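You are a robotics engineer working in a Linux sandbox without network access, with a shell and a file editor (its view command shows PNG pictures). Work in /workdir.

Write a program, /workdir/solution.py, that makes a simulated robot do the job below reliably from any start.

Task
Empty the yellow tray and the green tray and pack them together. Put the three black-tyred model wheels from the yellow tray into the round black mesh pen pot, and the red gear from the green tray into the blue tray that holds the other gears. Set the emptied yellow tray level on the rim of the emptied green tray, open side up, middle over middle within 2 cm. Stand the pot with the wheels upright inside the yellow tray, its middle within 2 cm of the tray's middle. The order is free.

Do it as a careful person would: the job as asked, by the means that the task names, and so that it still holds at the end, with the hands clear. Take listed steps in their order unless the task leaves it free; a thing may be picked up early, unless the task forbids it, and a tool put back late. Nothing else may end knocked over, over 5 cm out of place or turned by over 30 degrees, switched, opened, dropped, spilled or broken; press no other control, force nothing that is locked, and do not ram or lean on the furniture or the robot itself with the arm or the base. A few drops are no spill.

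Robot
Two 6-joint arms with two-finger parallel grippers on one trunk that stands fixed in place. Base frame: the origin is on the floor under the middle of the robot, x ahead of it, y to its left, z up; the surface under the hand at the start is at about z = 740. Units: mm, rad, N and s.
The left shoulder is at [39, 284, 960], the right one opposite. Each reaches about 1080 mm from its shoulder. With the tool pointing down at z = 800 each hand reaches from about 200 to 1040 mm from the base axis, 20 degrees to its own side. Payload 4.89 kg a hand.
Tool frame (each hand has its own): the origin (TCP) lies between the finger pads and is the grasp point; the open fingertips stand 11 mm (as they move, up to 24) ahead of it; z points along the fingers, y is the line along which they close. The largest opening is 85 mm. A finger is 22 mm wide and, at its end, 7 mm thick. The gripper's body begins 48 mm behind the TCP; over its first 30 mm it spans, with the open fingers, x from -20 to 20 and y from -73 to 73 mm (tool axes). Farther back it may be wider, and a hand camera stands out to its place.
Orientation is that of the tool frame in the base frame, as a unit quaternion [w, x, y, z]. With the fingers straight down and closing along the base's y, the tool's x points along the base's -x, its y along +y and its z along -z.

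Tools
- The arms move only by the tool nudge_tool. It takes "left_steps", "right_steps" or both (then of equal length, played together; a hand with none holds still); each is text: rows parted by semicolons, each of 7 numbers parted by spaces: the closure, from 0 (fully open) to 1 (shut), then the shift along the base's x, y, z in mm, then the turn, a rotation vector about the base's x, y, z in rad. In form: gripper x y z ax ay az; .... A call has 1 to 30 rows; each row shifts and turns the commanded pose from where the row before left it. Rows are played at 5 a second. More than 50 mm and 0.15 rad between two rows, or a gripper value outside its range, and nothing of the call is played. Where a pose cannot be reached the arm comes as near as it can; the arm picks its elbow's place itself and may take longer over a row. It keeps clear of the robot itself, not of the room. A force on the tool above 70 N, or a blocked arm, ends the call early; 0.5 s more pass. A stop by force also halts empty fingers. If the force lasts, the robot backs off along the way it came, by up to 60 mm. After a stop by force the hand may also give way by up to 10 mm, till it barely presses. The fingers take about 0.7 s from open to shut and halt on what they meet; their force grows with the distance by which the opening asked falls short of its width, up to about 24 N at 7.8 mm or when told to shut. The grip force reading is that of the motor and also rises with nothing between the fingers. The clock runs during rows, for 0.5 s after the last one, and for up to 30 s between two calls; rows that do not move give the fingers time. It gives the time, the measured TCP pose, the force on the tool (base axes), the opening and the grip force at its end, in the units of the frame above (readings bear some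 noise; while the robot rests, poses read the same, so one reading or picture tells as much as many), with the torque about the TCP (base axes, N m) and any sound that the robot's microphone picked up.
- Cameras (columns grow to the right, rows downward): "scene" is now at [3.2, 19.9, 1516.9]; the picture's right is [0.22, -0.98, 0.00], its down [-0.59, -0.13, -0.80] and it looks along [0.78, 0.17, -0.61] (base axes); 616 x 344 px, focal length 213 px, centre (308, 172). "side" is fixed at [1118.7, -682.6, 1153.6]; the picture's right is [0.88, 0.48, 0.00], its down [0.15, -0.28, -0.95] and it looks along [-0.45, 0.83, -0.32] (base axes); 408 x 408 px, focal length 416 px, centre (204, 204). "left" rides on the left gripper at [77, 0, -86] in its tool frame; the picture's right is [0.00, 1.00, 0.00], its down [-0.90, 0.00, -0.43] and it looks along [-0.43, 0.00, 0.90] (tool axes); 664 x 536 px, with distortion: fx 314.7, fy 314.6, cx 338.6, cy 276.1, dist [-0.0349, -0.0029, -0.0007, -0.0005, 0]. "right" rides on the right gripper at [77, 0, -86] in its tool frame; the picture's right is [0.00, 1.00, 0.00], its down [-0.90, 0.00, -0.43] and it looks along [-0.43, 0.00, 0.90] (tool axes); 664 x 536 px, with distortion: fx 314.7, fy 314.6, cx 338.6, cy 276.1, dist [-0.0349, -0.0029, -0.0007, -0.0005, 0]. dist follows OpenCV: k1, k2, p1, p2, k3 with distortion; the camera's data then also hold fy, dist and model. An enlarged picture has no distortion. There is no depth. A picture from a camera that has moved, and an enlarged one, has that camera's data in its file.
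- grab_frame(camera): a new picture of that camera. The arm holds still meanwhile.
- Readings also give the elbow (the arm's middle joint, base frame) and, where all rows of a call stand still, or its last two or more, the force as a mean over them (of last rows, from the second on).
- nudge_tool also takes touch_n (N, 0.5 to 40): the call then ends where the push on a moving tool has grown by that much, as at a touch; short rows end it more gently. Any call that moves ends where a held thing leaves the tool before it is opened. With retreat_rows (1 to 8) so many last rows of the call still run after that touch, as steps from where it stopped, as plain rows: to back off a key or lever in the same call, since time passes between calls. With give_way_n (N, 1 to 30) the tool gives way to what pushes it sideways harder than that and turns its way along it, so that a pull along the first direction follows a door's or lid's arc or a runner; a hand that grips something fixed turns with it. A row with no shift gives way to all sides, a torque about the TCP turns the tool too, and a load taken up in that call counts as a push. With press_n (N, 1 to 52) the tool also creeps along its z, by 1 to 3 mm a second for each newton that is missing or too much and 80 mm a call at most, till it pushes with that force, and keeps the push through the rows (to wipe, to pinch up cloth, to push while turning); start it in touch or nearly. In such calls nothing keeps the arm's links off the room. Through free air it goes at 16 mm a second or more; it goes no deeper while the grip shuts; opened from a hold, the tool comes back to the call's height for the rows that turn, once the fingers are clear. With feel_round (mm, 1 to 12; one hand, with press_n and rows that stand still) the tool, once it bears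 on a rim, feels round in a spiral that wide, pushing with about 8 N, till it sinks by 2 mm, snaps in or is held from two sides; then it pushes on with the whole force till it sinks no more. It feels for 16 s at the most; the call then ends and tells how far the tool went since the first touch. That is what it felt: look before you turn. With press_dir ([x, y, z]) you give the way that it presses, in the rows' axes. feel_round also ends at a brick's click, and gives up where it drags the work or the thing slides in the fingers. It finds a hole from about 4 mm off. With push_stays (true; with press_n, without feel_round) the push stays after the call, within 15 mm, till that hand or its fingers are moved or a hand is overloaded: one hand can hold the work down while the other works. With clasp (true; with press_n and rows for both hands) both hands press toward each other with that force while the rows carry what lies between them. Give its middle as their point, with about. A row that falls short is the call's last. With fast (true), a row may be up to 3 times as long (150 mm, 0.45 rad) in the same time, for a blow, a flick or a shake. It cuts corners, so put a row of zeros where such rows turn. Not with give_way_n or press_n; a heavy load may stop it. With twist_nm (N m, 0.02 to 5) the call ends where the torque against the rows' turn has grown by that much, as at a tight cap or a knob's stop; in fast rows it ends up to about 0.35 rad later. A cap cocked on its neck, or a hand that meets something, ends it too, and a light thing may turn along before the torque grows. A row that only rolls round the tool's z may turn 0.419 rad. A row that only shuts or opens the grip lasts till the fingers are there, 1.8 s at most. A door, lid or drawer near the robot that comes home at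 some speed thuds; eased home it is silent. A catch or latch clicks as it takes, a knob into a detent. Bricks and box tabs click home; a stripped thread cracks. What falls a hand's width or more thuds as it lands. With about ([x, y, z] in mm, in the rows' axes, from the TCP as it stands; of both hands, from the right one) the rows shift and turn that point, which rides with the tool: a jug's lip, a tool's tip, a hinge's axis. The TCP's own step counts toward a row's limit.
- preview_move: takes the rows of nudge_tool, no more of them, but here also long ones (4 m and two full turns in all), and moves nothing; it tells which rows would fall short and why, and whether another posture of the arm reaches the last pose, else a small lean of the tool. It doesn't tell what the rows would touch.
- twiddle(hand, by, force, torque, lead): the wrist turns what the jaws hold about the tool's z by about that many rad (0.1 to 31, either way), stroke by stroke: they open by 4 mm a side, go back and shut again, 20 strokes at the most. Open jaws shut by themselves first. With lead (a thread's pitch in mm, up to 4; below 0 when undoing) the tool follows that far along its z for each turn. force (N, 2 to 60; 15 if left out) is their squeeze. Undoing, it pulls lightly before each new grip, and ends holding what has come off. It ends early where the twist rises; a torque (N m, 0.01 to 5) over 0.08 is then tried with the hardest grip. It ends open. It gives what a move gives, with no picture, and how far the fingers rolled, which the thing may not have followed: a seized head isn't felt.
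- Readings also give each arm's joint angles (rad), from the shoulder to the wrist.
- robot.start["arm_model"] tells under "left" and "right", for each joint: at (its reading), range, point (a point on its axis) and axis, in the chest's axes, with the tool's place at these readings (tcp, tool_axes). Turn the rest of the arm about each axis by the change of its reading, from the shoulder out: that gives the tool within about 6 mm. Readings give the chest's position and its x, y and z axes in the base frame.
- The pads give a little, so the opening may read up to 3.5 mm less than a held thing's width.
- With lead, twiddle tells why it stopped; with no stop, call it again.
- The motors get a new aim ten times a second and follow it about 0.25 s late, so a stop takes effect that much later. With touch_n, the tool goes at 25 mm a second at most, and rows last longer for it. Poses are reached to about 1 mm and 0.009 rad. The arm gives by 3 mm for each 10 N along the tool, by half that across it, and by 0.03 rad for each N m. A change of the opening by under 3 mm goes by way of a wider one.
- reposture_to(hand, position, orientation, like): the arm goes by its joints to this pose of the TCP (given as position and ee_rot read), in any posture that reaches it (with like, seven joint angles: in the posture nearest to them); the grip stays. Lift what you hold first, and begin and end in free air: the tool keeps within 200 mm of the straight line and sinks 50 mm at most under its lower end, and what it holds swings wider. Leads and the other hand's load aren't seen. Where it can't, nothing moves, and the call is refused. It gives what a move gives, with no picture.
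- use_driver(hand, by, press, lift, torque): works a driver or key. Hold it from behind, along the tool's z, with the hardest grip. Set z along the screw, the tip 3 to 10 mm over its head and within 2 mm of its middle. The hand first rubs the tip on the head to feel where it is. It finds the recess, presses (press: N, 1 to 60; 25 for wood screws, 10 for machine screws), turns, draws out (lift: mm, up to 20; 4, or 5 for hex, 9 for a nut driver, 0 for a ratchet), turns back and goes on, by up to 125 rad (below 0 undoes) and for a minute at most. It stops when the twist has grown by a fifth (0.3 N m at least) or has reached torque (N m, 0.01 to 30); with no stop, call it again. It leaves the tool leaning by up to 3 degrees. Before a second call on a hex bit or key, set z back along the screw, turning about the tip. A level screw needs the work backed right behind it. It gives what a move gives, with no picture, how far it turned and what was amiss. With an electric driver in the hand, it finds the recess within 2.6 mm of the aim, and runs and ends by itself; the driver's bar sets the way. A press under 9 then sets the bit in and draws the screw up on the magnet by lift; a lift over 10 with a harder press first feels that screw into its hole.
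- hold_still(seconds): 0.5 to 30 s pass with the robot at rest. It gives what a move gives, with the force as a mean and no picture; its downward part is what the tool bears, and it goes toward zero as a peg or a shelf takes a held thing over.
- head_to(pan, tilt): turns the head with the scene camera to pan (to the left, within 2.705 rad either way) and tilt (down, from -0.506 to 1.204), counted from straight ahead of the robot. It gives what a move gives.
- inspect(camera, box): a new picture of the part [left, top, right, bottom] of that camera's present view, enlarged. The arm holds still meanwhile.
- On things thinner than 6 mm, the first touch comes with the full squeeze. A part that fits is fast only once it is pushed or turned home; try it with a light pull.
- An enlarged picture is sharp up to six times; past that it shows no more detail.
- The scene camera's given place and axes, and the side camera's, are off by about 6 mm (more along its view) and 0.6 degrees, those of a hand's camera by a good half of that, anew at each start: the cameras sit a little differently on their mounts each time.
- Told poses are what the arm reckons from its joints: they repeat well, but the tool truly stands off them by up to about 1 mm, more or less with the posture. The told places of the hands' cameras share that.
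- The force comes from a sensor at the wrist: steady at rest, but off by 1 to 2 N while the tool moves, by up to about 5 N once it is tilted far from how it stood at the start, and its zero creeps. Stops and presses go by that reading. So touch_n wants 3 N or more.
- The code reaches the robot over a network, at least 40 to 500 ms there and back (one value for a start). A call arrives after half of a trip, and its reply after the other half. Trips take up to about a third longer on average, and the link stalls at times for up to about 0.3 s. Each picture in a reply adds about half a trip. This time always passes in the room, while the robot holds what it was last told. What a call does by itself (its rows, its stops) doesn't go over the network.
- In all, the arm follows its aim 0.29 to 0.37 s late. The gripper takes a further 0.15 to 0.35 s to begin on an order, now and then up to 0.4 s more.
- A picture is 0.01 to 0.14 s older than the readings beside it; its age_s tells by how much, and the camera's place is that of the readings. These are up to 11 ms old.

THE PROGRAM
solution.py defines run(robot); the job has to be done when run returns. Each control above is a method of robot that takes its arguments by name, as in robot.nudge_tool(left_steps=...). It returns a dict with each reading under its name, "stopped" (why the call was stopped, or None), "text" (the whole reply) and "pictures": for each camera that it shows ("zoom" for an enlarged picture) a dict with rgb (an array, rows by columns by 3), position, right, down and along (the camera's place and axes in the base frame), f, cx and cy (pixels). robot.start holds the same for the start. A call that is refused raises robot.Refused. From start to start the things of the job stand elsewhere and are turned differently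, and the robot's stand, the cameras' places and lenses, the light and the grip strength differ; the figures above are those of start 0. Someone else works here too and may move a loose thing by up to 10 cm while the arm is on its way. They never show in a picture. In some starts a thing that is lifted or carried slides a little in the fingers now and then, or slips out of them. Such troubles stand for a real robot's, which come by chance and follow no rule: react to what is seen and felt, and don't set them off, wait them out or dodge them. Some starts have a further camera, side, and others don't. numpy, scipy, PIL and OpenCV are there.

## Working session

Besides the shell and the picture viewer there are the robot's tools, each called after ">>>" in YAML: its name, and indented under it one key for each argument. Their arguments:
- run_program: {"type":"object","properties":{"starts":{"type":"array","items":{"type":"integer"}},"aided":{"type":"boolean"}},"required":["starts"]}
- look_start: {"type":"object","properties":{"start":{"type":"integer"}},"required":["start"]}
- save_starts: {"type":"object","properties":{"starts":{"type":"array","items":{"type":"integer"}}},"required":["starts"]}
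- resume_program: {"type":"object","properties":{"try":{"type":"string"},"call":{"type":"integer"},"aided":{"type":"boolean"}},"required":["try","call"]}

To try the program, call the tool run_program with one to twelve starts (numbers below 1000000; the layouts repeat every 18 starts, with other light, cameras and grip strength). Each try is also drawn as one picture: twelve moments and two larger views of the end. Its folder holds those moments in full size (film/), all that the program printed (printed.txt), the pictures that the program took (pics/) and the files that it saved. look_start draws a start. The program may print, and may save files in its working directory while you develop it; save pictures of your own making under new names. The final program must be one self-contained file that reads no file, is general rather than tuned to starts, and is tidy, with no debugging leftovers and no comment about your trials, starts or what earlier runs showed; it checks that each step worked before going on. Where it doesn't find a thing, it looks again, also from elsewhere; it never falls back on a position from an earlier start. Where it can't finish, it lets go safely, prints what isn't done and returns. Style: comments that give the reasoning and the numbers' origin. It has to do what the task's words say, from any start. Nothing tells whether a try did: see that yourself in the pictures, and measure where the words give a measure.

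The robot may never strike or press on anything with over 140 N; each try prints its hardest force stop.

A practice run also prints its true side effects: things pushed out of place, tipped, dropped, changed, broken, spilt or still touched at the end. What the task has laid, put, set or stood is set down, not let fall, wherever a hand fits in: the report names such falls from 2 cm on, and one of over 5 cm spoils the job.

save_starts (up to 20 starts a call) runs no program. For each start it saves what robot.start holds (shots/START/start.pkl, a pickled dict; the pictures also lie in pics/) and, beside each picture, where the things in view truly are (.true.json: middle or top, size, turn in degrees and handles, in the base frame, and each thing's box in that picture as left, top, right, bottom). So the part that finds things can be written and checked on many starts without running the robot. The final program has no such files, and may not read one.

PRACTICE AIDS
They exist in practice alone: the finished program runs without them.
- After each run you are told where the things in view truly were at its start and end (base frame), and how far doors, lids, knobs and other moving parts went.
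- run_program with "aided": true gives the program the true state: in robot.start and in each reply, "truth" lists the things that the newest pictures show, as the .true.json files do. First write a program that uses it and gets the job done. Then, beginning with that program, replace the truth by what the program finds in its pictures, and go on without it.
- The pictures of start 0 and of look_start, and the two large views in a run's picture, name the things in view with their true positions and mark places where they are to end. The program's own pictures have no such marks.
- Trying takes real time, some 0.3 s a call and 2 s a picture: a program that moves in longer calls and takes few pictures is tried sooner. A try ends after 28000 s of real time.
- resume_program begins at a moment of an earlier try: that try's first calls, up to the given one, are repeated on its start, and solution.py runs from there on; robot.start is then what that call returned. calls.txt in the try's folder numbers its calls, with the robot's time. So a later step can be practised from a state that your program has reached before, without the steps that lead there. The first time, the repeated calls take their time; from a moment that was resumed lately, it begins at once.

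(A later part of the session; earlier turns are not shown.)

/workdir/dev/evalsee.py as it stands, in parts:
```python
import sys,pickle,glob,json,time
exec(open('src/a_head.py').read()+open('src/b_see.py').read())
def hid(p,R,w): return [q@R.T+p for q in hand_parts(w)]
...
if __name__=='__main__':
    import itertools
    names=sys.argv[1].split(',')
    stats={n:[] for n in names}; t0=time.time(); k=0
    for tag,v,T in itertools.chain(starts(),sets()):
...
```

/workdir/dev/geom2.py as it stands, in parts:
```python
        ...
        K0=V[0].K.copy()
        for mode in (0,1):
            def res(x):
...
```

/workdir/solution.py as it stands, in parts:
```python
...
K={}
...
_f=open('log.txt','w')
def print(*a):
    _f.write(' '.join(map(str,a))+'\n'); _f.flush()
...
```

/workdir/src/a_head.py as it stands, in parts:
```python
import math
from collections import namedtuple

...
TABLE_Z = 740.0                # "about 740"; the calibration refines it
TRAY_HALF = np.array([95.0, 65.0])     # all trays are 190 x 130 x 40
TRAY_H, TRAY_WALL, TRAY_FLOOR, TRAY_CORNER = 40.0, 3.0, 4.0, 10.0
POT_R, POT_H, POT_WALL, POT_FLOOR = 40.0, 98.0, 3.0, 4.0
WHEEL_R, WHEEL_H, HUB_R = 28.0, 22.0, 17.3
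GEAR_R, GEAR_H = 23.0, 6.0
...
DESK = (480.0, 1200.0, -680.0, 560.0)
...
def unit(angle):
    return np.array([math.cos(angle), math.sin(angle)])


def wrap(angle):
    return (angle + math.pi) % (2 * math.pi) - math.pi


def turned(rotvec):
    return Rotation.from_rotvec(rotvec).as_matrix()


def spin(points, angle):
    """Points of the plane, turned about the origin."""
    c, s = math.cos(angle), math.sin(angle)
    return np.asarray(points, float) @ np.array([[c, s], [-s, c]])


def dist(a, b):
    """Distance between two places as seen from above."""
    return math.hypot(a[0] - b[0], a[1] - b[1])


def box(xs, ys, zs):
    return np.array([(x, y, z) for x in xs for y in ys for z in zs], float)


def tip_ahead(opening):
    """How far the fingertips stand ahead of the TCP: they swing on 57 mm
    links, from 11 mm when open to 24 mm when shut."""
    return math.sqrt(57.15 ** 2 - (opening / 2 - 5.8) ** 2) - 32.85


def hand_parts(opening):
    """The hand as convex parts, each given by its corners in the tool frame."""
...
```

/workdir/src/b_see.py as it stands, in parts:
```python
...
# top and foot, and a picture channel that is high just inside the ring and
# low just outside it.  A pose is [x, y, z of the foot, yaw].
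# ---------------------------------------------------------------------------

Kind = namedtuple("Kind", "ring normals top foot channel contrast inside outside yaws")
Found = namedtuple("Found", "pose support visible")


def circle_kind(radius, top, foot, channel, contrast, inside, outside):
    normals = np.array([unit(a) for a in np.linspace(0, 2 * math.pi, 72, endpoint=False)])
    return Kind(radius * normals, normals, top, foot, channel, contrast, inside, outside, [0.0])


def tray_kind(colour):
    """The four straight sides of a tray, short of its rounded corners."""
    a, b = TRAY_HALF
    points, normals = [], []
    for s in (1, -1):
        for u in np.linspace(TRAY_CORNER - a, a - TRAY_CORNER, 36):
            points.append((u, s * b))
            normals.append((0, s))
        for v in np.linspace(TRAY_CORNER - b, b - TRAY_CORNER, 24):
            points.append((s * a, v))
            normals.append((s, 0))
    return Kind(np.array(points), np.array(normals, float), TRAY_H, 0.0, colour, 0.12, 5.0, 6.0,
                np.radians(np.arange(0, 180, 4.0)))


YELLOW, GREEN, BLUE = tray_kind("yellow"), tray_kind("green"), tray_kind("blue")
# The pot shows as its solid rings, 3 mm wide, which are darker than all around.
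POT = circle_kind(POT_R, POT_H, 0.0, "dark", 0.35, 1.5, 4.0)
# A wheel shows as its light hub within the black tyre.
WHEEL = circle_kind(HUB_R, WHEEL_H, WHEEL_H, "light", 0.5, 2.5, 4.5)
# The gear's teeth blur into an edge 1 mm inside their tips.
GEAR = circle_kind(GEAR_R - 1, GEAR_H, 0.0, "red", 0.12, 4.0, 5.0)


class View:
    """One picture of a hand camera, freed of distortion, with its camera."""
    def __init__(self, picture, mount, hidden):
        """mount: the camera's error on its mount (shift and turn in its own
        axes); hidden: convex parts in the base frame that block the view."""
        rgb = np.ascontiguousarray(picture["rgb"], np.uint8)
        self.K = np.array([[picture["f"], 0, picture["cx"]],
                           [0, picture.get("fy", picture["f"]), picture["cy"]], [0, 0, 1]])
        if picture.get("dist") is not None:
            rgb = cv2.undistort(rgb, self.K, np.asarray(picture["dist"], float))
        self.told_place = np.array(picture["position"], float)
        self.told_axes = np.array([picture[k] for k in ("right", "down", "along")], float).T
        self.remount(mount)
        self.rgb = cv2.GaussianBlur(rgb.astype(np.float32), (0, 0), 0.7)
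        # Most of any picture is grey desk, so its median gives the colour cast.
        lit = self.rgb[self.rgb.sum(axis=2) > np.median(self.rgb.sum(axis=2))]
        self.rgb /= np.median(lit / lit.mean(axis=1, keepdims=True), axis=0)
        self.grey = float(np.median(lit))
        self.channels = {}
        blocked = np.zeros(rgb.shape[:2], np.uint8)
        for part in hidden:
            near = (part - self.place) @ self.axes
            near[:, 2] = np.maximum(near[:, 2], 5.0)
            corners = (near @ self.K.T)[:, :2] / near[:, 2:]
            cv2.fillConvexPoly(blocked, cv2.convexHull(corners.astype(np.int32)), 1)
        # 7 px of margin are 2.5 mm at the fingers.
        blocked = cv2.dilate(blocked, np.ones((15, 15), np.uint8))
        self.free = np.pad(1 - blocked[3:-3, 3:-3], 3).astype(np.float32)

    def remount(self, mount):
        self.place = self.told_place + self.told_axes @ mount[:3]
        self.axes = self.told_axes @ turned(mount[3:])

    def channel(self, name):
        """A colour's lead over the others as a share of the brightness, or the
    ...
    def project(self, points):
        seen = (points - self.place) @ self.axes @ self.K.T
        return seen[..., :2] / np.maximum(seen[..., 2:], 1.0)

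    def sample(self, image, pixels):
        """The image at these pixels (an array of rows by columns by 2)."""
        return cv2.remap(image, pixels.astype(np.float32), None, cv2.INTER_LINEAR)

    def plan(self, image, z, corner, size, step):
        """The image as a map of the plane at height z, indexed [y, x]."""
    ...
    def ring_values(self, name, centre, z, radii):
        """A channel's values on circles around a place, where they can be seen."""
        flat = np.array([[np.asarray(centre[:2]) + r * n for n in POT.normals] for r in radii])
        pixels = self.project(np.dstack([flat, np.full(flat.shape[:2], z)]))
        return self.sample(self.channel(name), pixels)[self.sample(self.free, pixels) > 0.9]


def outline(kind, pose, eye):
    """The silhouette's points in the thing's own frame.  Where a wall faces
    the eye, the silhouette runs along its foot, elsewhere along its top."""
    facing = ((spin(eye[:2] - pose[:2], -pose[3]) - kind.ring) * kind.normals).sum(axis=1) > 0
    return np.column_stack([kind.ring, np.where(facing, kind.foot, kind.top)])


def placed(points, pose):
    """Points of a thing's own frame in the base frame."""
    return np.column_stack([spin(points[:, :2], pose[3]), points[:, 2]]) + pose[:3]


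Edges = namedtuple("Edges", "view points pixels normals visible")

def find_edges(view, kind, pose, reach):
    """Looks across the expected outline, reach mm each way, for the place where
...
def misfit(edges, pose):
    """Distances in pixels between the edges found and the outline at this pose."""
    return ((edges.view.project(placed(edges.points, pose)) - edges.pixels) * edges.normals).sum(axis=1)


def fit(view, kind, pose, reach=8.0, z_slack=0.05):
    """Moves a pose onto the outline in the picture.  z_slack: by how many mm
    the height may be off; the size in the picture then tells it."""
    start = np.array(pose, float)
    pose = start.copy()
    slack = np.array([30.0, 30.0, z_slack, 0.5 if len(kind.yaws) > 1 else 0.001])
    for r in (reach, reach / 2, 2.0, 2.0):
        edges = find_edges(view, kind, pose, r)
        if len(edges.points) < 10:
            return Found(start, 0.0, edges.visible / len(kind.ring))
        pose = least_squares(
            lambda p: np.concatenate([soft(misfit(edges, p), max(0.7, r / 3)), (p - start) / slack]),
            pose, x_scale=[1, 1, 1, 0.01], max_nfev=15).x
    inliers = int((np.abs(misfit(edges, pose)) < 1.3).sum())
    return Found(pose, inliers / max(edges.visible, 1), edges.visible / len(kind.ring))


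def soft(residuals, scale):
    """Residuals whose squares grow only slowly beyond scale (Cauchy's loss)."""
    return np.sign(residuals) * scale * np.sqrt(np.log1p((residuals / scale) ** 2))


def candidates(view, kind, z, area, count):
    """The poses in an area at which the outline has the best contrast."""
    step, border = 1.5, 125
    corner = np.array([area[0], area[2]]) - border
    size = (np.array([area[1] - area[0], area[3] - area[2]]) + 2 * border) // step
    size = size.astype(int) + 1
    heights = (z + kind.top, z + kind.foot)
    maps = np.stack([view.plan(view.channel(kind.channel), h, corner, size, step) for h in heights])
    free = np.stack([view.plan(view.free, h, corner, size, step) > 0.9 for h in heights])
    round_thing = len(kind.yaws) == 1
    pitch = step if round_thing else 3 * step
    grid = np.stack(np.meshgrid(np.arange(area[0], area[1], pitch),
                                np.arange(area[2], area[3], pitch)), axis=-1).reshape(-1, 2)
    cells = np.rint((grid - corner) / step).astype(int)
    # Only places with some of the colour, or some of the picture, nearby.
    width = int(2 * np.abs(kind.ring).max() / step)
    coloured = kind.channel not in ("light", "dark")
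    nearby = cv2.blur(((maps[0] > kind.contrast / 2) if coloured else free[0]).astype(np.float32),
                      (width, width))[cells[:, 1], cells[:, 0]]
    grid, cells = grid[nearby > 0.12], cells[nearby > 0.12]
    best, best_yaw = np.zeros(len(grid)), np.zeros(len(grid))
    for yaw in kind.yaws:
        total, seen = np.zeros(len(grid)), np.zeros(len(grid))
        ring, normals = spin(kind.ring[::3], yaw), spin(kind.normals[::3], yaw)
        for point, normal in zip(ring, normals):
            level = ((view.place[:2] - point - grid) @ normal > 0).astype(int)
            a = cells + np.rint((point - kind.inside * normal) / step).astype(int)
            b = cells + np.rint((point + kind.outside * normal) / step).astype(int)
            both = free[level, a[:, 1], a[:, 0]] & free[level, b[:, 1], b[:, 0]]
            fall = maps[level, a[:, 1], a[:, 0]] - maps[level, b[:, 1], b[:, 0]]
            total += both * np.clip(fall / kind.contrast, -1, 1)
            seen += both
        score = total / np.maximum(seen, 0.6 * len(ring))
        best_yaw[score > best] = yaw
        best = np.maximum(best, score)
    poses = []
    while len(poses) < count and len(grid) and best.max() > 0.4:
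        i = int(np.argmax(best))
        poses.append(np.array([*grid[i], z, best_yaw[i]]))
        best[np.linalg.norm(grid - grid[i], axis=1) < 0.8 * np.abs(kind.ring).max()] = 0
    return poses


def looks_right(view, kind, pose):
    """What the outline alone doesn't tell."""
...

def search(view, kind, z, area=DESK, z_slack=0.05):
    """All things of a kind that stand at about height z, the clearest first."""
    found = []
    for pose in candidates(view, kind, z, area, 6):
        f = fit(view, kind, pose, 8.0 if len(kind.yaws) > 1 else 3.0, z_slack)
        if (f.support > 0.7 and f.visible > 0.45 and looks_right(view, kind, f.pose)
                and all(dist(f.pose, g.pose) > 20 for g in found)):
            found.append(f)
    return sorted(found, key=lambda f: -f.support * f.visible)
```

```bash
cd /workdir; python3 - <<'E'
s=open('dev/geom2.py').read()
a=s.index("        for mode in (0,1):")
s=s[:a]+'''        for mode in (0,1,2):
            def res(x):
                for v,d in zip(V,DD):
                    v.remount(x[:6])
                    if mode>0: v.place=v.place+x[6:9]
                    if mode>1: v.place=d['p']+x[6:9]+turned(x[9:12])@(v.place-x[6:9]-d['p']); v.axes=turned(x[9:12])@v.axes
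                return np.concatenate([V[vi].project(P)-uv for vi,P,uv in O]+[x[6:9]*0.1,x[9:]*20])
            s=least_squares(res,np.zeros(12),x_scale=([1]*3+[.005]*3)*2)
            r=s.fun[:-6].reshape(-1,2)
            if mode: print(f[9:-9],side,s.x[:3].round(1),np.degrees(s.x[3:6]).round(2),s.x[6:9].round(1),np.degrees(s.x[9:]).round(2),'rms',r.std().round(2),[r[[o[0]==i for o in O]].mean(0).round(1).tolist() for i in sorted({o[0] for o in O})] if mode==1 else '')
'''
open('dev/geom3.py','w').write(s)
E
python3 dev/geom3.py; python3 - <<'E'
import pickle,numpy as np
np.set_printoptions(suppress=True,precision=4)
D=pickle.load(open('/workdir/runs/007_start11/data.pkl','rb'))
for d in D:
    p=d['pic']; A=np.array([p['right'],p['down'],p['along']]).T
    print(d['side'],d['tag'],(d['R'].T@(p['position']-d['p'])).round(1),(d['R'].T@A)[:,2],(d['R'].T@A)[:,0],p['age_s'])
E
```

```text
start11 right [-2.4 -0.7  2.4] [-0.05  0.29 -0.3 ] [-0.4  1.4  3. ] [0. 0. 0.] rms 0.14 [[-0.0, -0.2], [-0.0, 0.2], [0.0, -0.0], [0.1, 0.0], [-0.1, -0.2], [0.0, 0.2]]
start11 right [-1.9 -1.3  2.6] [-0.18  0.2  -0.55] [-0.1  0.8  3.3] [ 0.19  0.16 -0.19] rms 0.1 
start11 left [ 4.2 -2.7  6.1] [-0.67  0.05 -0.23] [0.2 0.6 0.5] [0. 0. 0.] rms 0.12 [[-0.1, 0.0], [0.1, -0.0], [-0.0, 0.0], [0.0, 0.0]]
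start11 left [ 2.8 -1.5  5.8] [-0.42  0.35 -0.22] [-0.4  1.4 -0. ] [-0.27 -0.23 -0.14] rms 0.1 
start15 right [-1.4 -3.9  1.3] [-0.52  0.21 -0.57] [-0.9  1.6  2.6] [0. 0. 0.] rms 0.23 [[0.2, 0.2], [-0.3, -0.1], [0.1, 0.1], [0.1, -0.1], [-0.1, 0.0]]
start15 right [-0.3 -2.9  1.5] [-0.24 -0.03  0.01] [-1.6  1.3  2.8] [-0.03 -0.33  0.65] rms 0.17 
start15 left [ 1.8  2.3 -2.8] [ 0.21 -0.11 -0.02] [-0.6  1.4  2. ] [0. 0. 0.] rms 0.18 [[-0.1, -0.1], [-0.0, -0.1], [-0.1, 0.2], [0.2, 0.1]]
start15 left [ 1.6  1.8 -3.4] [ 0.03 -0.09  0.46] [0.1 1.8 1. ] [-0.27  0.21  0.42] rms 0.12 
start17 right [-2.9 -3.  -5. ] [-0.14  0.09 -0.29] [-1.1  0.2  1.1] [0. 0. 0.] rms 0.27 [[0.3, 0.3], [-0.1, -0.0], [0.2, 0.0], [0.0, -0.2], [-0.2, -0.1], [0.0, 0.4]]
start17 right [-2.4 -2.2 -5.4] [ 0.01 -0.03 -0.08] [-1.5  0.1  0.8] [ 0.01 -0.24  0.26] rms 0.24 
start17 left [-0.  -1.9 -4. ] [-0.65 -0.18 -0.2 ] [-0.4  0.9  1.7] [0. 0. 0.] rms 0.15 [[0.0, 0.1], [-0.0, -0.2], [-0.1, 0.2], [0.1, 0.0]]
start17 left [-1.6 -0.7 -4.4] [-0.44  0.1   0.34] [-1.4  1.9  1.2] [-0.43 -0.26  0.37] rms 0.11 
start9 right [-0.  -0.6 -1.5] [0.3  0.18 0.07] [0.6 0.1 1.3] [0. 0. 0.] rms 0.39 [[0.5, 0.1], [-0.3, 0.2], [0.1, 0.0], [0.1, -0.0], [-0.2, -0.3], [0.2, 0.5]]
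start9 right [ 0.8  1.7 -1.3] [ 0.78  0.04 -0.06] [-1.  -0.6  1.2] [ 0.24 -0.58 -0.03] rms 0.29 
start9 left [-1.2  1.4  0.4] [ 0.06 -0.36 -0.14] [ 0.4  0.3 -0.4] [0. 0. 0.] rms 0.13 [[0.1, 0.0], [-0.1, -0.0], [0.0, -0.0], [0.0, -0.0]]
start9 left [-2.1  2.2  0.7] [ 0.24 -0.19 -0.1 ] [-0.3  0.8 -0.2] [-0.16 -0.21 -0.04] rms 0.13 
right survey [ 77.2  -1.2 -86.2] [-0.4317 -0.0015  0.902 ] [-0.0008  1.      0.0014] 0.124
right cal0 [ 77.3  -0.7 -85.9] [-0.4297 -0.001   0.903 ] [0.0001 0.9999 0.0011] 0.11
right cal1 [ 77.6   0.3 -86.6] [-0.4286 -0.0017  0.9035] [-0.0005  1.      0.0015] 0.115
right cal2 [ 76.1  -0.8 -86.2] [-0.4317 -0.0006  0.902 ] [-0.0011  1.      0.0002] 0.129
right wheels [ 77.1  -0.5 -86.2] [-0.4305 -0.0019  0.9025] [-0.0005  1.      0.0018] 0.104
right pot [ 77.7  -0.3 -86.3] [-0.4301 -0.0004  0.9029] [-0.0006  1.0001  0.0002] 0.135
left survey [ 77.8   0.6 -85.8] [-0.4322 -0.0022  0.9017] [-0.0013  1.      0.0018] 0.1
left cal0 [ 77.6   0.1 -85.9] [-0.4314 -0.0016  0.9022] [-0.0019  1.      0.0008] 0.131
left cal1 [ 77.    0.3 -86.1] [-0.4307 -0.0001  0.9025] [-0.0001  1.0001  0.    ] 0.103
left cal2 [ 77.3  -0.6 -86. ] [-0.4321  0.0001  0.9019] [-0.0004  1.     -0.0004] 0.13
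left blue [ 77.3   0.3 -86.4] [-0.4316 -0.0028  0.9021] [-0.0019  0.9999  0.0022] 0.124
```

```bash
cd /workdir; python3 - <<'E'
s=open('src/a_head.py').read()
s=s.replace("WHEEL_R, WHEEL_H, HUB_R = 28.0, 22.0, 17.3","WHEEL_R, WHEEL_H, HUB_R = 28.0, 22.0, 18.0")
s=s.replace("import math\n","import itertools\nimport math\n")
open('src/a_head.py','w').write(s)

s=open('src/b_see.py').read()
s=s.replace("A pose is [x, y, z of the foot, yaw].","A thing's pose is [x, y, z of its foot, yaw, tilt\n# about x, tilt about y].")
s=s.replace('''Kind = namedtuple("Kind", "ring normals top foot channel contrast inside outside yaws")
Found = namedtuple("Found", "pose support visible")


def circle_kind(radius, top, foot, channel, contrast, inside, outside):
    normals = np.array([unit(a) for a in np.linspace(0, 2 * math.pi, 72, endpoint=False)])
    return Kind(radius * normals, normals, top, foot, channel, contrast, inside, outside, [0.0])


def tray_kind(colour):
    """The four straight sides of a tray, short of its rounded corners."""
    a, b = TRAY_HALF
    points, normals = [], []
    for s in (1, -1):
        for u in np.linspace(TRAY_CORNER - a, a - TRAY_CORNER, 36):
            points.append((u, s * b))
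            normals.append((0, s))
        for v in np.linspace(TRAY_CORNER - b, b - TRAY_CORNER, 24):
            points.append((s * a, v))
            normals.append((s, 0))
    return Kind(np.array(points), np.array(normals, float), TRAY_H, 0.0, colour, 0.12, 5.0, 6.0,
                np.radians(np.arange(0, 180, 4.0)))


YELLOW, GREEN, BLUE = tray_kind("yellow"), tray_kind("green"), tray_kind("blue")
# The pot shows as its solid rings, 3 mm wide, which are darker than all around.
POT = circle_kind(POT_R, POT_H, 0.0, "dark", 0.35, 1.5, 4.0)
# A wheel shows as its light hub within the black tyre.
WHEEL = circle_kind(HUB_R, WHEEL_H, WHEEL_H, "light", 0.5, 2.5, 4.5)
# The gear's teeth blur into an edge 1 mm inside their tips.
GEAR = circle_kind(GEAR_R - 1, GEAR_H, 0.0, "red", 0.12, 4.0, 5.0)
''','''CIRCLE = np.array([unit(a) for a in np.linspace(0, 2 * math.pi, 72, endpoint=False)])


class Round:
    """A kind of thing with a circular outline.  contrast is the least fall of
    the channel across a clear edge, probes are how far inside and outside the
    ring that fall is read in a coarse search."""

    yaws = [0.0]
    normals = CIRCLE

    def __init__(self, name, radius, top, ring_radius, foot, channel, contrast, probes):
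        self.name, self.radius, self.top, self.foot = name, radius, top, foot
        self.channel, self.contrast, self.probes = channel, contrast, probes
        self.ring = ring_radius * CIRCLE
        self.hull = np.array([(*(radius * n), z) for n in CIRCLE[::6] for z in (0, top)])

    def beside(self, xy):
        """Distance from points of the thing's own plane to its side."""
        return np.linalg.norm(xy, axis=-1) - self.radius


class Tray:
    """A tray: its outline is its four straight sides, short of the corners."""

    yaws = np.radians(np.arange(0, 180, 4.0))
    radius, top, foot = float(np.hypot(*TRAY_HALF)), TRAY_H, 0.0
    contrast, probes = 0.12, (5.0, 6.0)
    hull = box(TRAY_HALF[0] * np.array([-1, 1]), TRAY_HALF[1] * np.array([-1, 1]), (0, TRAY_H))

    def __init__(self, colour):
        self.name, self.channel = f"{colour} tray", colour
        (a, b), (u, v) = TRAY_HALF, TRAY_HALF - TRAY_CORNER
        sides = [[(t, s * b, 0, s) for t in np.linspace(-u, u, 36)]
                 + [(s * a, t, s, 0) for t in np.linspace(-v, v, 24)] for s in (1, -1)]
        self.ring, self.normals = np.hsplit(np.vstack(sides), 2)

    @staticmethod
    def outside(xy):
        """Distance from points of the tray's own plane to its outer face;
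        below 0 within it."""
        q = np.abs(xy) - (TRAY_HALF - TRAY_CORNER)
        return np.linalg.norm(np.maximum(q, 0), axis=-1) + np.minimum(q.max(axis=-1), 0) - TRAY_CORNER

    def beside(self, xy):
        """Distance to its wall, from either side."""
        return np.abs(self.outside(xy) + TRAY_WALL / 2) - TRAY_WALL / 2


YELLOW, GREEN, BLUE = Tray("yellow"), Tray("green"), Tray("blue")
# The pot shows as its solid rings, 3 mm wide, which are darker than all around.
POT = Round("pot", POT_R, POT_H, POT_R + 0.5, 0.0, "dark", 0.35, (2.0, 3.5))
# A wheel shows as its light hub within the black tyre.
WHEEL = Round("wheel", WHEEL_R, WHEEL_H, HUB_R, WHEEL_H, "light", 0.5, (3.0, 4.0))
GEAR = Round("red gear", GEAR_R, GEAR_H, GEAR_R, 0.0, "red", 0.12, (5.0, 4.0))

# support: the share of the outline in view along which an edge was found;
# visible: the share of the outline that is in view.
Found = namedtuple("Found", "pose support visible")


def level_pose(place, yaw=0.0):
    return np.array([*place[:3], yaw, 0.0, 0.0])


def placed(points, pose):
    """Points of a thing's own frame in the base frame."""
    return points @ (turned([pose[4], pose[5], 0]) @ turned([0, 0, pose[3]])).T + pose[:3]


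def own_xy(points, pose):
    """Points of the base frame, as seen from above in a thing's own frame."""
    return spin(np.asarray(points)[..., :2] - pose[:2], -pose[3])


def tilt(pose):
    return math.hypot(pose[4], pose[5])
''')
s=s.replace('''def placed(points, pose):
    """Points of a thing's own frame in the base frame."""
    return np.column_stack([spin(points[:, :2], pose[3]), points[:, 2]]) + pose[:3]


Edges''','Edges')
s=s.replace("for n in POT.normals]","for n in CIRCLE]")
s=s.replace("(spin(eye[:2] - pose[:2], -pose[3]) - kind.ring)","(own_xy(eye, pose) - kind.ring)")
s=s.replace("kind.inside","kind.probes[0]").replace("kind.outside * normal","kind.probes[1] * normal")
s=s.replace("poses.append(np.array([*grid[i], z, best_yaw[i]]))","poses.append(level_pose([*grid[i], z], best_yaw[i]))")
s=s.replace("round_thing = len(kind.yaws) == 1\n    pitch = step if round_thing else 3 * step","spacing = step if isinstance(kind, Round) else 3 * step").replace("area[1], pitch)","area[1], spacing)").replace("area[3], pitch)","area[3], spacing)")
# hide as a method
a=s.index("        blocked = np.zeros(rgb.shape"); b=s.index("    def remount")
s=s[:a]+'''        self.free = np.pad(np.ones(np.subtract(rgb.shape[:2], 6), np.float32), 3)
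        self.hide(hidden)

    def hide(self, parts):
        """Takes what lies behind these convex parts out of the view."""
        blocked = np.zeros(self.free.shape, np.uint8)
        for part in parts:
            near = (part - self.place) @ self.axes
            near[:, 2] = np.maximum(near[:, 2], 5.0)
            corners = (near @ self.K.T)[:, :2] / near[:, 2:]
            cv2.fillConvexPoly(blocked, cv2.convexHull(corners.astype(np.int32)), 1)
        # 5 px of margin are 2 mm at the fingers.
        self.free = self.free * (1 - cv2.dilate(blocked, np.ones((11, 11), np.uint8)))

'''+s[b:]
a=s.index("def fit(view"); b=s.index("def soft")
s=s[:a]+'''def fit(view, kind, start, z_slack=2.0, tilt_slack=0.001):
    """Moves a pose onto the outline in the picture.  The slacks tell how far
    height and tilt may be off; size and shape in the picture then give them."""
    reach, yaw_slack = (10.0, 0.5) if isinstance(kind, Tray) else (3.0, 0.001)
    slack = np.array([30.0, 30.0, z_slack, yaw_slack, tilt_slack, tilt_slack])
    pose = start
    for r in (reach, reach, reach / 2, 2.0):
        edges = find_edges(view, kind, pose, r)
        if len(edges.points) < 10:
            return Found(start, 0.0, edges.visible / len(kind.ring))
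        # Neighbouring edge points err alike, so each counts for a third.
        pose = least_squares(
            lambda p: np.concatenate([soft(misfit(edges, p), max(0.8, r / 3)) / 3, (p - start) / slack]),
            pose, x_scale=[1, 1, 1, 0.01, 0.01, 0.01], max_nfev=12).x
    inliers = int((np.abs(misfit(edges, pose)) < 1.5).sum())
    return Found(pose, inliers / edges.visible, edges.visible / len(kind.ring))


'''+s[b:]
a=s.index("def search(view")
s=s[:a]+'''def search(view, kind, heights, area=DESK, **slacks):
    """All things of a kind that stand at about these heights, the clearest first."""
    fits = [fit(view, kind, pose, **slacks)
            for z in heights for pose in candidates(view, kind, z, area, 5)]
    found = []
    for f in sorted(fits, key=lambda f: -f.support * min(f.visible, 0.8)):
        if (f.support > 0.7 and f.visible > 0.45 and looks_right(view, kind, f.pose)
                and all(dist(f.pose, other) > 0.7 * kind.radius for other in found)):
            found.append(f.pose)
    return found


def around(place, reach):
    """The area within reach of a place."""
    return place[0] - reach, place[0] + reach, place[1] - reach, place[1] + reach
'''
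open('src/b_see.py','w').write(s)
E
cat > src/c_arm.py <<'E'


# ---------------------------------------------------------------------------
# Moving
#
# A hand's pose is [x, y, z, yaw, pitch].  At yaw 0 and pitch 0 the fingers
# point down and close along y, and the camera is on the robot's side.  Pitch
# swings the fingers away from the camera's side about their closing line, so
# the pads always stay upright.
# ---------------------------------------------------------------------------

OPEN = 85.3
CAMERA = np.array([77.0, 0.0, -86.0])


class Trouble(Exception):
    """An attempt can't go on; the step looks afresh and tries again."""


def orientation(yaw, pitch):
    cy, sy, cp, sp = math.cos(yaw), math.sin(yaw), math.cos(pitch), math.sin(pitch)
    return np.array([[-cy * cp, -sy, cy * sp], [-sy * cp, cy, sy * sp], [-sp, 0.0, -cp]])


def from_tool(points, pose):
    return points @ orientation(*pose[3:]).T + pose[:3]


def to_tool(points, pose):
    return (points - pose[:3]) @ orientation(*pose[3:])


def pose_with(tool_point, place, yaw, pitch):
    """The hand's pose that brings a point of the tool frame to this place."""
    return np.array([*(place - orientation(yaw, pitch) @ tool_point), yaw, pitch])


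def raised(pose, by):
    return pose + [0, 0, by, 0, 0]


@functools.lru_cache(maxsize=None)
def hand_points(opening):
    """Points along the edges of the hand's parts, close enough together not
    to miss a tray's wall, with the camera and the box opposite to it."""
    parts = hand_parts(opening) + [box((58, 105), (-25, 25), (-82, -130)),
                                   box((-58, -30), (-18, 18), (-88, -130))]
    points = []
    for part in parts:
        spacing = 3.0 if np.ptp(part[:, 1]) < 14 else 7.0
        for i, j in itertools.combinations(range(8), 2):
            if i ^ j in (1, 2, 4):
                count = 2 + int(np.linalg.norm(part[i] - part[j]) / spacing)
                points.append(np.linspace(part[i], part[j], count))
    return np.unique(np.vstack(points).round(1), axis=0)


# What a hand holds: its kind, its corners and the middle of its foot in the
# tool frame, and the range that the opening reads while it is there.
Load = namedtuple("Load", "kind hull foot widths")


class Hand:
    """One arm with its gripper and camera."""

    def __init__(self, robot, side):
        self.robot, self.side, self.sign = robot, side, 1 if side == "left" else -1
        self.reading = robot.start
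        self.base = np.add(robot.start["chest position"], robot.start["arm_model"][side]["point"][0])
        self.opening = OPEN            # as last asked for
        self.load = None
        self.mount = np.zeros(6)       # the camera's error on its mount
        self.table = TABLE_Z           # the desk's height as this arm reckons it

    @property
    def width(self):
        return self.reading[f"{self.side}_grip_width"]

    @property
    def axes(self):
        w, x, y, z = self.reading[f"{self.side}_ee_rot"]
        return Rotation.from_quat([x, y, z, w]).as_matrix()

    @property
    def pose(self):
        """The measured pose, with the yaw counted the way the wrist is wound."""
        place, axes = np.array(self.reading[f"{self.side}_position"], float), self.axes
        yaw = math.atan2(-axes[0, 1], axes[1, 1])
        return self.unwound(np.array([*place, yaw, math.atan2(-axes[2, 0], -axes[2, 2])]))

    # The arm's lengths are those of robot.start["arm_model"]: 242 mm from the
    # TCP to the wrist, 100 mm between the wrist's joints, 134 mm of offset
    # from the arm's plane, and 817 mm from shoulder to wrist when straight.

    def heading(self, place):
        """The direction of the arm's plane with the wrist over this place."""
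        x, y = place[0] - self.base[0], place[1] - self.base[1]
        return math.atan2(y, x) + self.sign * math.asin(134 / math.hypot(x, y))

    def unwound(self, pose):
        heading = self.heading(from_tool(np.array([0, 0, -242.0]), pose))
        return np.array([*pose[:3], heading + wrap(pose[3] - heading), pose[4]])

    def strain(self, pose):
        """The distance from shoulder to wrist, and the last joint's angle."""
        axes = orientation(*pose[3:])
        wrist = pose[:3] - 242 * axes[:, 2]
        c, s = unit(self.heading(wrist))
        x, y, z = axes[:, 2]
        link = np.array([-z * c, -z * s, x * c + y * s])
        link /= np.linalg.norm(link)
        span = wrist - 100 * link - self.base
        return (math.hypot(span[0] * c + span[1] * s, span[2]),
                math.atan2(link @ axes[:, 1], -link @ axes[:, 0]))

    def reaches(self, *poses):
        """With 12 mm to spare before the elbow is straight, and 0.15 rad
        before the last joint's stop."""
        return all(span < 805 and abs(roll) < 2.9 for span, roll in map(self.strain, poses))

    def drawn_in(self, pose):
        """The nearest pose toward the shoulder that the arm can stretch to."""
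        inward = np.array([*unit(self.heading(pose)), 0, 0, 0]) * -2.0
        while self.strain(pose)[0] > 809:
            pose = pose + inward
        return pose

    def lowest(self, pose):
        """The height of the lowest point of the hand and its load."""
        points = hand_points(round(self.width))
        if self.load:
            points = np.vstack([points, self.load.hull])
        return from_tool(points, pose)[:, 2].min()

    def play(self, rows, **options):
        """Plays rows of shift and turn; tells whether a touch ended them."""
        closure = 1 - self.opening / OPEN
        for first in range(0, len(rows), 30):
            text = ";".join(" ".join(f"{v:.5f}" for v in (closure, *row)) for row in rows[first:first + 30])
            self.reading = self.robot.nudge_tool(**{f"{self.side}_steps": text}, **options)
            stopped = self.reading["stopped"] or ""
            if self.load and not self.load.widths[0] < self.width < self.load.widths[1]:
                lost, self.load = self.load, None
                raise Trouble(f"the {lost.kind.name} has slipped out of the fingers")
            if "as was asked" in stopped:
                return True
            if "left the tool" in stopped:
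                # The opening says that the load is there, or it is known to be gone.
                raise Trouble("a held thing was reported lost")
            if stopped:
                raise Trouble(f"the {self.side} arm {stopped}")
        return False

    def move(self, *goals, step=45.0, **options):
        """Goes straight from goal to goal, step mm a row at the most."""
        start = self.pose
        rows, here, axes = [], start, self.axes
        for goal in map(self.unwound, goals):
            count = math.ceil(max(np.linalg.norm((goal - start)[:3]) / step,
                                  np.linalg.norm((goal - start)[3:]) / 0.13, 1))
            for pose in map(self.drawn_in, np.linspace(start, goal, count + 1)[1:]):
                turn = Rotation.from_matrix(orientation(*pose[3:]) @ axes.T).as_rotvec()
                row = np.concatenate([(pose - here)[:3], turn])
                parts = math.ceil(max(np.linalg.norm(row[:3]) / 49, np.linalg.norm(turn) / 0.148, 1))
                rows += [row / parts] * parts
                here, axes = pose, orientation(*pose[3:])
            start = goal
        # A last row at rest lets the arm, which follows 0.35 s late, settle.
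        return self.play(rows + [np.zeros(6)], **options)

    def lower(self, goal):
        """Goes down slowly; tells whether something stopped it on the way.
        The force reading wavers in motion, so a touch counts once it is felt
        twice at the same height."""
        felt = math.inf
        while self.move(goal, step=5.0, touch_n=3.5):
            if felt - self.pose[2] < 1.5:
                return True
            felt = self.pose[2]
        return False

    def fingers(self, opening):
        self.opening = opening
        self.play([np.zeros(6)])

    def snap(self):
        picture = self.robot.grab_frame(camera=self.side)["pictures"][self.side]
        parts = hand_parts(self.width) + ([self.load.hull] if self.load else [])
        return View(picture, self.mount, [part @ self.axes.T + self.pose[:3] for part in parts])

    def viewpoint(self, place, distance, yaw, pitch):
        """The pose that shows a place in the picture's free part, between its
        top and the fingers: 13 degrees from the tool's axis, and to the side
        away from a load that hangs on one side."""
        aside = -0.45 * np.sign(self.load.foot[1]) if self.load and abs(self.load.foot[1]) > 20 else 0
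        ray = np.array([-math.tan(math.radians(13)), aside, 1.0])
        return pose_with(CAMERA + distance * ray / np.linalg.norm(ray), place, yaw, pitch)
E
sed -i 's/^import itertools/import functools\nimport itertools/' src/a_head.py
cat > src/d_job.py <<'E'


# ---------------------------------------------------------------------------
# The job
# ---------------------------------------------------------------------------

# A tray squarely on its twin would stand on 3 mm of rim and tip in at the
# least offset.  Turned by 15 degrees it bears on all four sides of the rim.
STACK_TURN = math.radians(15)
# The task allows 20 mm; half of that is kept for the errors of measuring.
CENTRED = 10.0

# Per kind: the opening that reads as held (its width, less what the pads give).
HELD = {WHEEL: (50, 60), GEAR: (40, 50), YELLOW: (1.0, 9), POT: (1.0, 12)}
PITCHES = sorted(np.arange(-0.7, 0.71, 0.1).round(1), key=abs)

# Where the hands look from when a thing is not where it was: 360 mm over the
# desk, each picture covers some 500 x 800 mm of it.
STATIONS = [("right", 700, -280), ("left", 700, 200), ("right", 680, -60),
            ("left", 660, 20), ("right", 660, -480), ("left", 620, 360)]

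Grasp = namedtuple("Grasp", "pose opening score")


class Job:
    def __init__(self, robot):
        self.hands = {side: Hand(robot, side) for side in ("left", "right")}
        self.left, self.right = self.hands["left"], self.hands["right"]
        self.at = {}                   # the last seen pose of each kind but the wheels
        self.wheels = []               # the last seen poses of the wheels outside the pot
        self.delivered = 0             # wheels let go inside the pot's mouth
        self.vacated = None            # where the yellow tray stood on the desk

    # ----- room to move -----

    def things(self, but=None):
        """The known things as (kind, pose), without the one at this pose."""
        known = list(self.at.items()) + [(WHEEL, pose) for pose in self.wheels]
        return [(kind, pose) for kind, pose in known if pose is not but]

    def clearance(self, hand, pose, opening, but=None):
        """The least distance between the hand and the known things.  They all
        rise from below, so the way straight down to the pose is as free."""
        points = from_tool(hand_points(opening), pose)
        # The camera keeps 50 mm over the desk, above the clutter that isn't known.
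        least = from_tool(np.array([105.0, 0, -82]), pose)[2] - hand.table - 50
        for kind, at in self.things(but):
            if dist(at, pose) < kind.radius + 170:
                top = placed(kind.hull, at)[:, 2].max() if tilt(at) > 0.1 else at[2] + kind.top
                near = points[points[:, 2] < top + least]
                if len(near):
                    least = min(least, np.maximum(kind.beside(own_xy(near, at)), near[:, 2] - top).min())
        return least

    def skyline(self, hand, start, goal):
        """The height of the highest known thing along a way, or of a tray."""
        radius = 110.0
        if hand.load:
            radius = max(radius, np.linalg.norm(hand.load.hull[:, :2], axis=1).max())
        way = np.linspace(start[:2], goal[:2], 25)
        return max([hand.table + TRAY_H] + [
            placed(kind.hull, at)[:, 2].max() for kind, at in self.things()
            if kind.beside(own_xy(way, at)).min() < radius])

    def travel(self, hand, goal, opening=None):
        """Up, across and down to a pose.  A load goes just 20 mm over what is
        on the way, so that it can't fall far; the empty hand goes higher."""
        for other in self.hands.values():
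            if other is not hand and dist(other.pose, self.home(other)) > 20:
                self.rise(other, self.home(other))
        if opening is not None and hand.lowest(hand.pose) > self.skyline(hand, hand.pose, hand.pose):
            hand.opening = opening
        self.rise(hand, goal)
        if opening is not None and hand.opening != opening:
            hand.fingers(opening)

    def rise(self, hand, goal):
        start, goal = hand.pose, hand.unwound(goal)
        level = self.skyline(hand, start, goal) + (20 if hand.load else 30)
        if not hand.load and dist(start, goal) > 150:
            level = max(level, hand.table + POT_H + 30)
        way = [raised(pose, max(0, level - hand.lowest(pose))) for pose in (start, goal)]
        hand.move(*way, goal, step=30.0 if hand.load else 45.0)

    @staticmethod
    def home(hand):
        """Out of the other arm's way, short of the desk and above all on it."""
        return np.array([450.0, hand.sign * 480, TABLE_Z + 340, 0, 0])

    # ----- looking -----

    def look(self, hand, place, distance, turn=0.0):
        """A picture of a place from as nearly above as the arm allows: from
        there an error in height doesn't shift what is seen."""
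        place, now = np.asarray(place[:3]), hand.pose
        floor = self.skyline(hand, place, place) + 25
        options = []
        for yaw in hand.heading(place) + np.arange(-2.8, 2.81, 0.4):
            for pitch in np.arange(-0.825, 0.6, 0.1):
                pose = hand.viewpoint(place, distance, yaw, pitch)
                if hand.load:
                    # A load stays level.
                    pose = hand.viewpoint(place, distance, yaw, now[4])
                pose = raised(pose, max(0, floor - hand.lowest(pose)))
                slant = dist(from_tool(CAMERA, pose), place) / distance
                far = dist(pose, hand.drawn_in(pose)) / 100
                if abs(hand.strain(pose)[1]) < 2.85:
                    options.append((slant + 3 * far + 0.12 * abs(yaw - now[3] - turn), tuple(pose)))
        self.travel(hand, np.array(min(options)[1]))
        return hand.snap()

    def heights(self, hand, kind):
        """The heights at which a kind's foot may be found."""
        stacked = hand.table + TRAY_H
        return {GREEN: [hand.table], BLUE: [hand.table],
                YELLOW: [hand.table, stacked],
                POT: [hand.table, stacked + TRAY_FLOOR],
                GEAR: [hand.table + TRAY_FLOOR],
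                WHEEL: [hand.table + TRAY_FLOOR]}[kind]

    def search(self, hand, view, kind, area=DESK):
        """What a picture shows of a kind, with what is known to stand in front
        of it left out."""
        view = copy.copy(view)
        if kind is GREEN and YELLOW in self.at and self.at[YELLOW][2] > hand.table + 10:
            view.hide([placed(YELLOW.hull, self.at[YELLOW])])
        if kind is WHEEL and POT in self.at:
            view.hide([placed(POT.hull, self.at[POT])])
        return search(view, kind, self.heights(hand, kind), area)

    def survey(self, kind):
        """Yields the places at which a kind is seen from one station after another."""
        for side, x, y in STATIONS:
            hand = self.hands[side]
            self.travel(hand, np.array([x, y, TABLE_Z + 360, 0, 0.2]), OPEN)
            view = hand.snap()
            for other in (YELLOW, GREEN, BLUE, POT):
                if other is not kind and other not in self.at:
                    for pose in self.search(hand, view, other)[:1]:
                        self.at[other] = pose
            yield from self.search(hand, view, kind)

    def locate(self, kind, hand=None, guess=None):
        """Finds a thing from close by, beginning where it was seen last.
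        Gives its pose and the picture."""
        guess = self.at.get(kind) if guess is None else guess
        loaded = hand is not None and hand.load
        elsewhere = [guess] if loaded else self.survey(kind)
        for turn, guess in enumerate(itertools.chain([] if guess is None else [guess], elsewhere)):
            viewer = hand or self.nearest(guess)
            # Someone may have moved it by 100 mm; it is then looked at anew from above.
            for distance in (290, 290) if isinstance(kind, Tray) or loaded else (215, 215):
                view = self.look(viewer, guess[:3] + [0, 0, kind.top], distance, 1.2 * bool(loaded and turn))
                found = self.search(viewer, view, kind, around(guess, 125))
                if not found:
                    break
                pose = found[0] if kind is not WHEEL else min(found, key=lambda p: dist(p, guess))
                if dist(pose, guess) < 25:
                    if kind is WHEEL:
                        self.wheels = found
                    else:
                        self.at[kind] = pose
                    return pose, view
                guess = pose
        raise Trouble(f"the {kind.name} can't be found")

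    def nearest(self, place):
        return min(self.hands.values(), key=lambda hand: dist(hand.base, place))

    def still_there(self, hand, kind, pose):
        """A last look, from just over the thing, at whether it has been moved.
        Too little of it in view counts as no news."""
        seen = fit(hand.snap(), kind, pose)
        return seen.visible < 0.12 or (seen.support > 0.5 and dist(seen.pose, pose) < 5)

    def calibrate(self, hand, place):
        """A camera sits some 3 mm and 0.35 degrees off its told place, more
        than the room beside a wheel in a corner.  The hubs and the gear, seen
        with the hand turned and pitched, give that error and the desk's height."""
        heading, marks, sights = hand.heading(place), [], []
        for distance, turn, pitch in ((400, 0, 0.2), (270, 1.4, -0.35), (270, 0, 0.35), (270, -1.4, -0.1)):
            self.travel(hand, hand.viewpoint(place + [0, 0, 20], distance, heading + turn, pitch), OPEN)
            view = hand.snap()
            for kind in (WHEEL, GEAR):
                for pose in search(view, kind, [hand.table + TRAY_FLOOR], around(place, 230), z_slack=4.0):
                    if fit(view, kind, pose).visible > 0.9:
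                        near = [i for i, (k, p) in enumerate(marks) if k is kind and dist(p, pose) < 22]
                        if not near:
                            marks.append((kind, pose))
                        sights.append((near[0] if near else len(marks) - 1, view,
                                       view.project(pose[:3] + [0, 0, kind.top])))
        if len(sights) - len(marks) < 4:
            return False

        def errors(x):
            result = []
            for i, view, pixel in sights:
                view.remount(x[:6])
                top = [*x[7 + 2 * i:9 + 2 * i], x[6] + TRAY_FLOOR + marks[i][0].top]
                result.append(view.project(np.array(top)) - pixel)
            return np.concatenate(result)

        x = first = np.concatenate([np.zeros(6), [TABLE_Z]] + [pose[:2] for _, pose in marks])
        spread = np.array([3.0] * 3 + [0.006] * 3 + [4.0] + [30.0] * 2 * len(marks))
        for scale in (5.0, 0.6):       # a middle is found to about 0.3 px
            x = least_squares(lambda v: np.concatenate([soft(errors(v), scale) / 0.3, (v - first) / spread]),
                              x, x_scale=spread).x
        if np.percentile(np.abs(errors(x)), 85) > 1.0:
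            return False               # something was moved between the pictures
        hand.mount, hand.table = x[:6], x[6]
        self.wheels = [level_pose([*x[7 + 2 * i:9 + 2 * i], x[6] + TRAY_FLOOR])
                       for i, (kind, _) in enumerate(marks) if kind is WHEEL] or self.wheels
        return True

    # ----- taking and setting down -----

    def best_grasp(self, hand, thing, options, lift, but=None):
        """Of options (tool point, its place, yaw, opening, slack), the grasp
        with the most room, up to 6 mm, and pitched no more than reach needs."""
        grasps = []
        for tool_point, place, yaw, opening, slack in options:
            poses = (hand.unwound(pose_with(tool_point, place, yaw, pitch)) for pitch in PITCHES)
            pose = next((p for p in poses if hand.reaches(p, raised(p, lift))), None)
            if pose is not None:
                cost = 8 * abs(pose[4]) + 0.2 * abs(pose[3] - hand.heading(place))
                if not grasps or min(slack, 6) - cost > grasps[-1].score:
                    room = min(slack, 6, self.clearance(hand, pose, opening, but))
                    if room > 0.8 and (not grasps or room - cost > grasps[-1].score):
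                        grasps.append(Grasp(pose, opening, room - cost))
        return grasps[-1] if grasps else None

    def approach(self, hand, kind, at, grasp):
        """Brings the open fingers just over a thing and makes sure that it is still there."""
        over = max(placed(kind.hull, at)[:, 2].max(), self.ground(hand, at) + TRAY_H) + 18
        self.travel(hand, raised(grasp.pose, over - hand.lowest(grasp.pose)), grasp.opening)
        if not self.still_there(hand, kind, at):
            raise Trouble(f"the {kind.name} is no longer where it was seen")

    def shut_on(self, hand, kind, at):
        hand.fingers(0.0)
        widths = HELD[kind]
        if not widths[0] < hand.width < widths[1]:
            raise Trouble(f"the fingers have missed the {kind.name}")
        # Closing fingers draw the thing onto their middle line and set it level.
        pose, level = hand.pose, level_pose(at, at[3])
        hand.load = Load(kind, to_tool(placed(kind.hull, level), pose), to_tool(at[:3], pose), widths)
        self.at.pop(kind, None)
        self.wheels = [wheel for wheel in self.wheels if wheel is not at]

    def ground(self, hand, place):
        """The height of the tray's floor or the desk at a place."""
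        return max([hand.table] + [
            pose[2] + TRAY_FLOOR for kind, pose in self.at.items()
            if isinstance(kind, Tray) and pose is not place and kind.outside(own_xy(place, pose)) < 0])

    def let_go(self, hand, by=8.0):
        """Opens by so much a side and draws the fingers out upward."""
        load, hand.load = hand.load, None
        if load:
            pose = hand.pose
            foot = from_tool(load.foot, pose)
            corner = from_tool(load.hull[-1] - load.foot, pose) - pose[:3]
            yaw = math.atan2(corner[1], corner[0]) - math.atan2(load.kind.hull[-1, 1], load.kind.hull[-1, 0])
            if load.kind is not WHEEL:
                self.at[load.kind] = level_pose(foot, yaw)
        hand.fingers(min(OPEN, hand.width + 2 * by))
        hand.move(raised(hand.pose, 55))

    def bring_over(self, hand, kind, plan):
        """Carries the load over a thing.  plan gives the pose of release for
        the thing's pose; if the thing has been moved, it is found again."""
        for _ in range(3):
            release = plan(self.at[kind])
            over = max(self.skyline(hand, release, release), hand.lowest(release)) + 20
            self.travel(hand, raised(release, over - hand.lowest(release)))
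            if self.still_there(hand, kind, self.at[kind]):
                return release
            before = self.at[kind]
            after, _ = self.locate(kind, hand)
            if dist(before, after) < 4 and abs(wrap(2 * (before[3] - after[3]))) < 0.15:
                self.travel(hand, raised(release, over - hand.lowest(release)))
                return release
        raise Trouble(f"the {kind.name} doesn't keep still")

    def set_down(self, hand, release):
        """Lowers the load till it bears; it may have slid down in the fingers."""
        hand.lower(raised(release, -6))
        if hand.pose[2] > release[2] + 18:
            raise Trouble(f"something is in the way under the {hand.load.kind.name}")
        self.let_go(hand)

    def releases(self, hand, place, yaws, pitches, lift):
        """Yields the reachable poses that put the load's foot at a place."""
        for pitch in pitches:
            for yaw in yaws:
                pose = hand.unwound(pose_with(hand.load.foot, place, yaw, pitch))
                if hand.reaches(pose, raised(pose, lift)):
                    yield pose

    @staticmethod
    def any_yaw(hand):
        """All yaws, beginning with that of the hand."""
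        return hand.pose[3] + np.array(sorted(np.arange(-3.1, 3.11, 0.1), key=abs))

    # ----- the gear -----

    def gear_step(self):
        gear, _ = self.locate(GEAR, guess=self.at.get(GEAR))
        blue, view = self.locate(BLUE, self.left)
        if BLUE.outside(own_xy(gear, blue)) < -GEAR_R / 2:
            return True
        taken = self.taken_floor(view, blue)
        hand = self.nearest(gear)
        floor = self.ground(hand, gear)
        tips = np.array([0, 0, tip_ahead(2 * GEAR_R)])
        grasp = self.best_grasp(hand, gear, [
            (tips + [shift, 0, 0], np.array([*gear[:2], floor + 1]), yaw, opening,
             min(opening / 2 - GEAR_R, 11 - abs(shift)))
            for opening, shift in itertools.product((60, 53), (0, -7, 7))
            for yaw in np.arange(0, 2 * math.pi, 0.1)], 70, but=gear)
        if grasp is None:
            return self.drag(hand, GEAR, gear)
        self.approach(hand, GEAR, gear, grasp)
        # The gear is only 6 mm thick, so the floor is felt for.  The tips then
        # rise by what they gain in closing, and by 0.7 mm.
        gain = tip_ahead(2 * GEAR_R) - tip_ahead(grasp.opening)
        if not hand.lower(raised(grasp.pose, -gain - 7)) or hand.lowest(hand.pose) > floor + 4.5:
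            raise Trouble("the floor beside the gear wasn't felt where it should be")
        gear[2] = hand.lowest(hand.pose)
        hand.move(raised(hand.pose, gain + 0.7))
        self.shut_on(hand, GEAR, gear)
        release = self.bring_over(hand, BLUE, lambda tray: self.gear_release(hand, tray, taken))
        hand.lower(raised(release, -4))
        if hand.lowest(hand.pose) > hand.lowest(release) + 15:
            raise Trouble("something is in the way in the blue tray")
        # Off what the fingers may bear on, so that opening doesn't shift it.
        hand.move(raised(hand.pose, 1.0))
        self.let_go(hand, 4.0)
        return False

    @staticmethod
    def taken_floor(view, tray):
        """The points of a tray's floor, in its own frame, that aren't blue."""
        xy = np.stack(np.meshgrid(np.arange(-88, 89, 2.0), np.arange(-58, 59, 2.0)), axis=-1)
        points = np.dstack([xy, np.full(xy.shape[:2], TRAY_FLOOR + GEAR_H / 2)])
        blue = view.sample(view.channel("blue"), view.project(placed(points, tray)))
        return xy[blue < 0.6 * np.percentile(blue, 75)]

    def gear_release(self, hand, tray, taken):
        """Over the barest bit of the blue tray's floor that the hand gets to.
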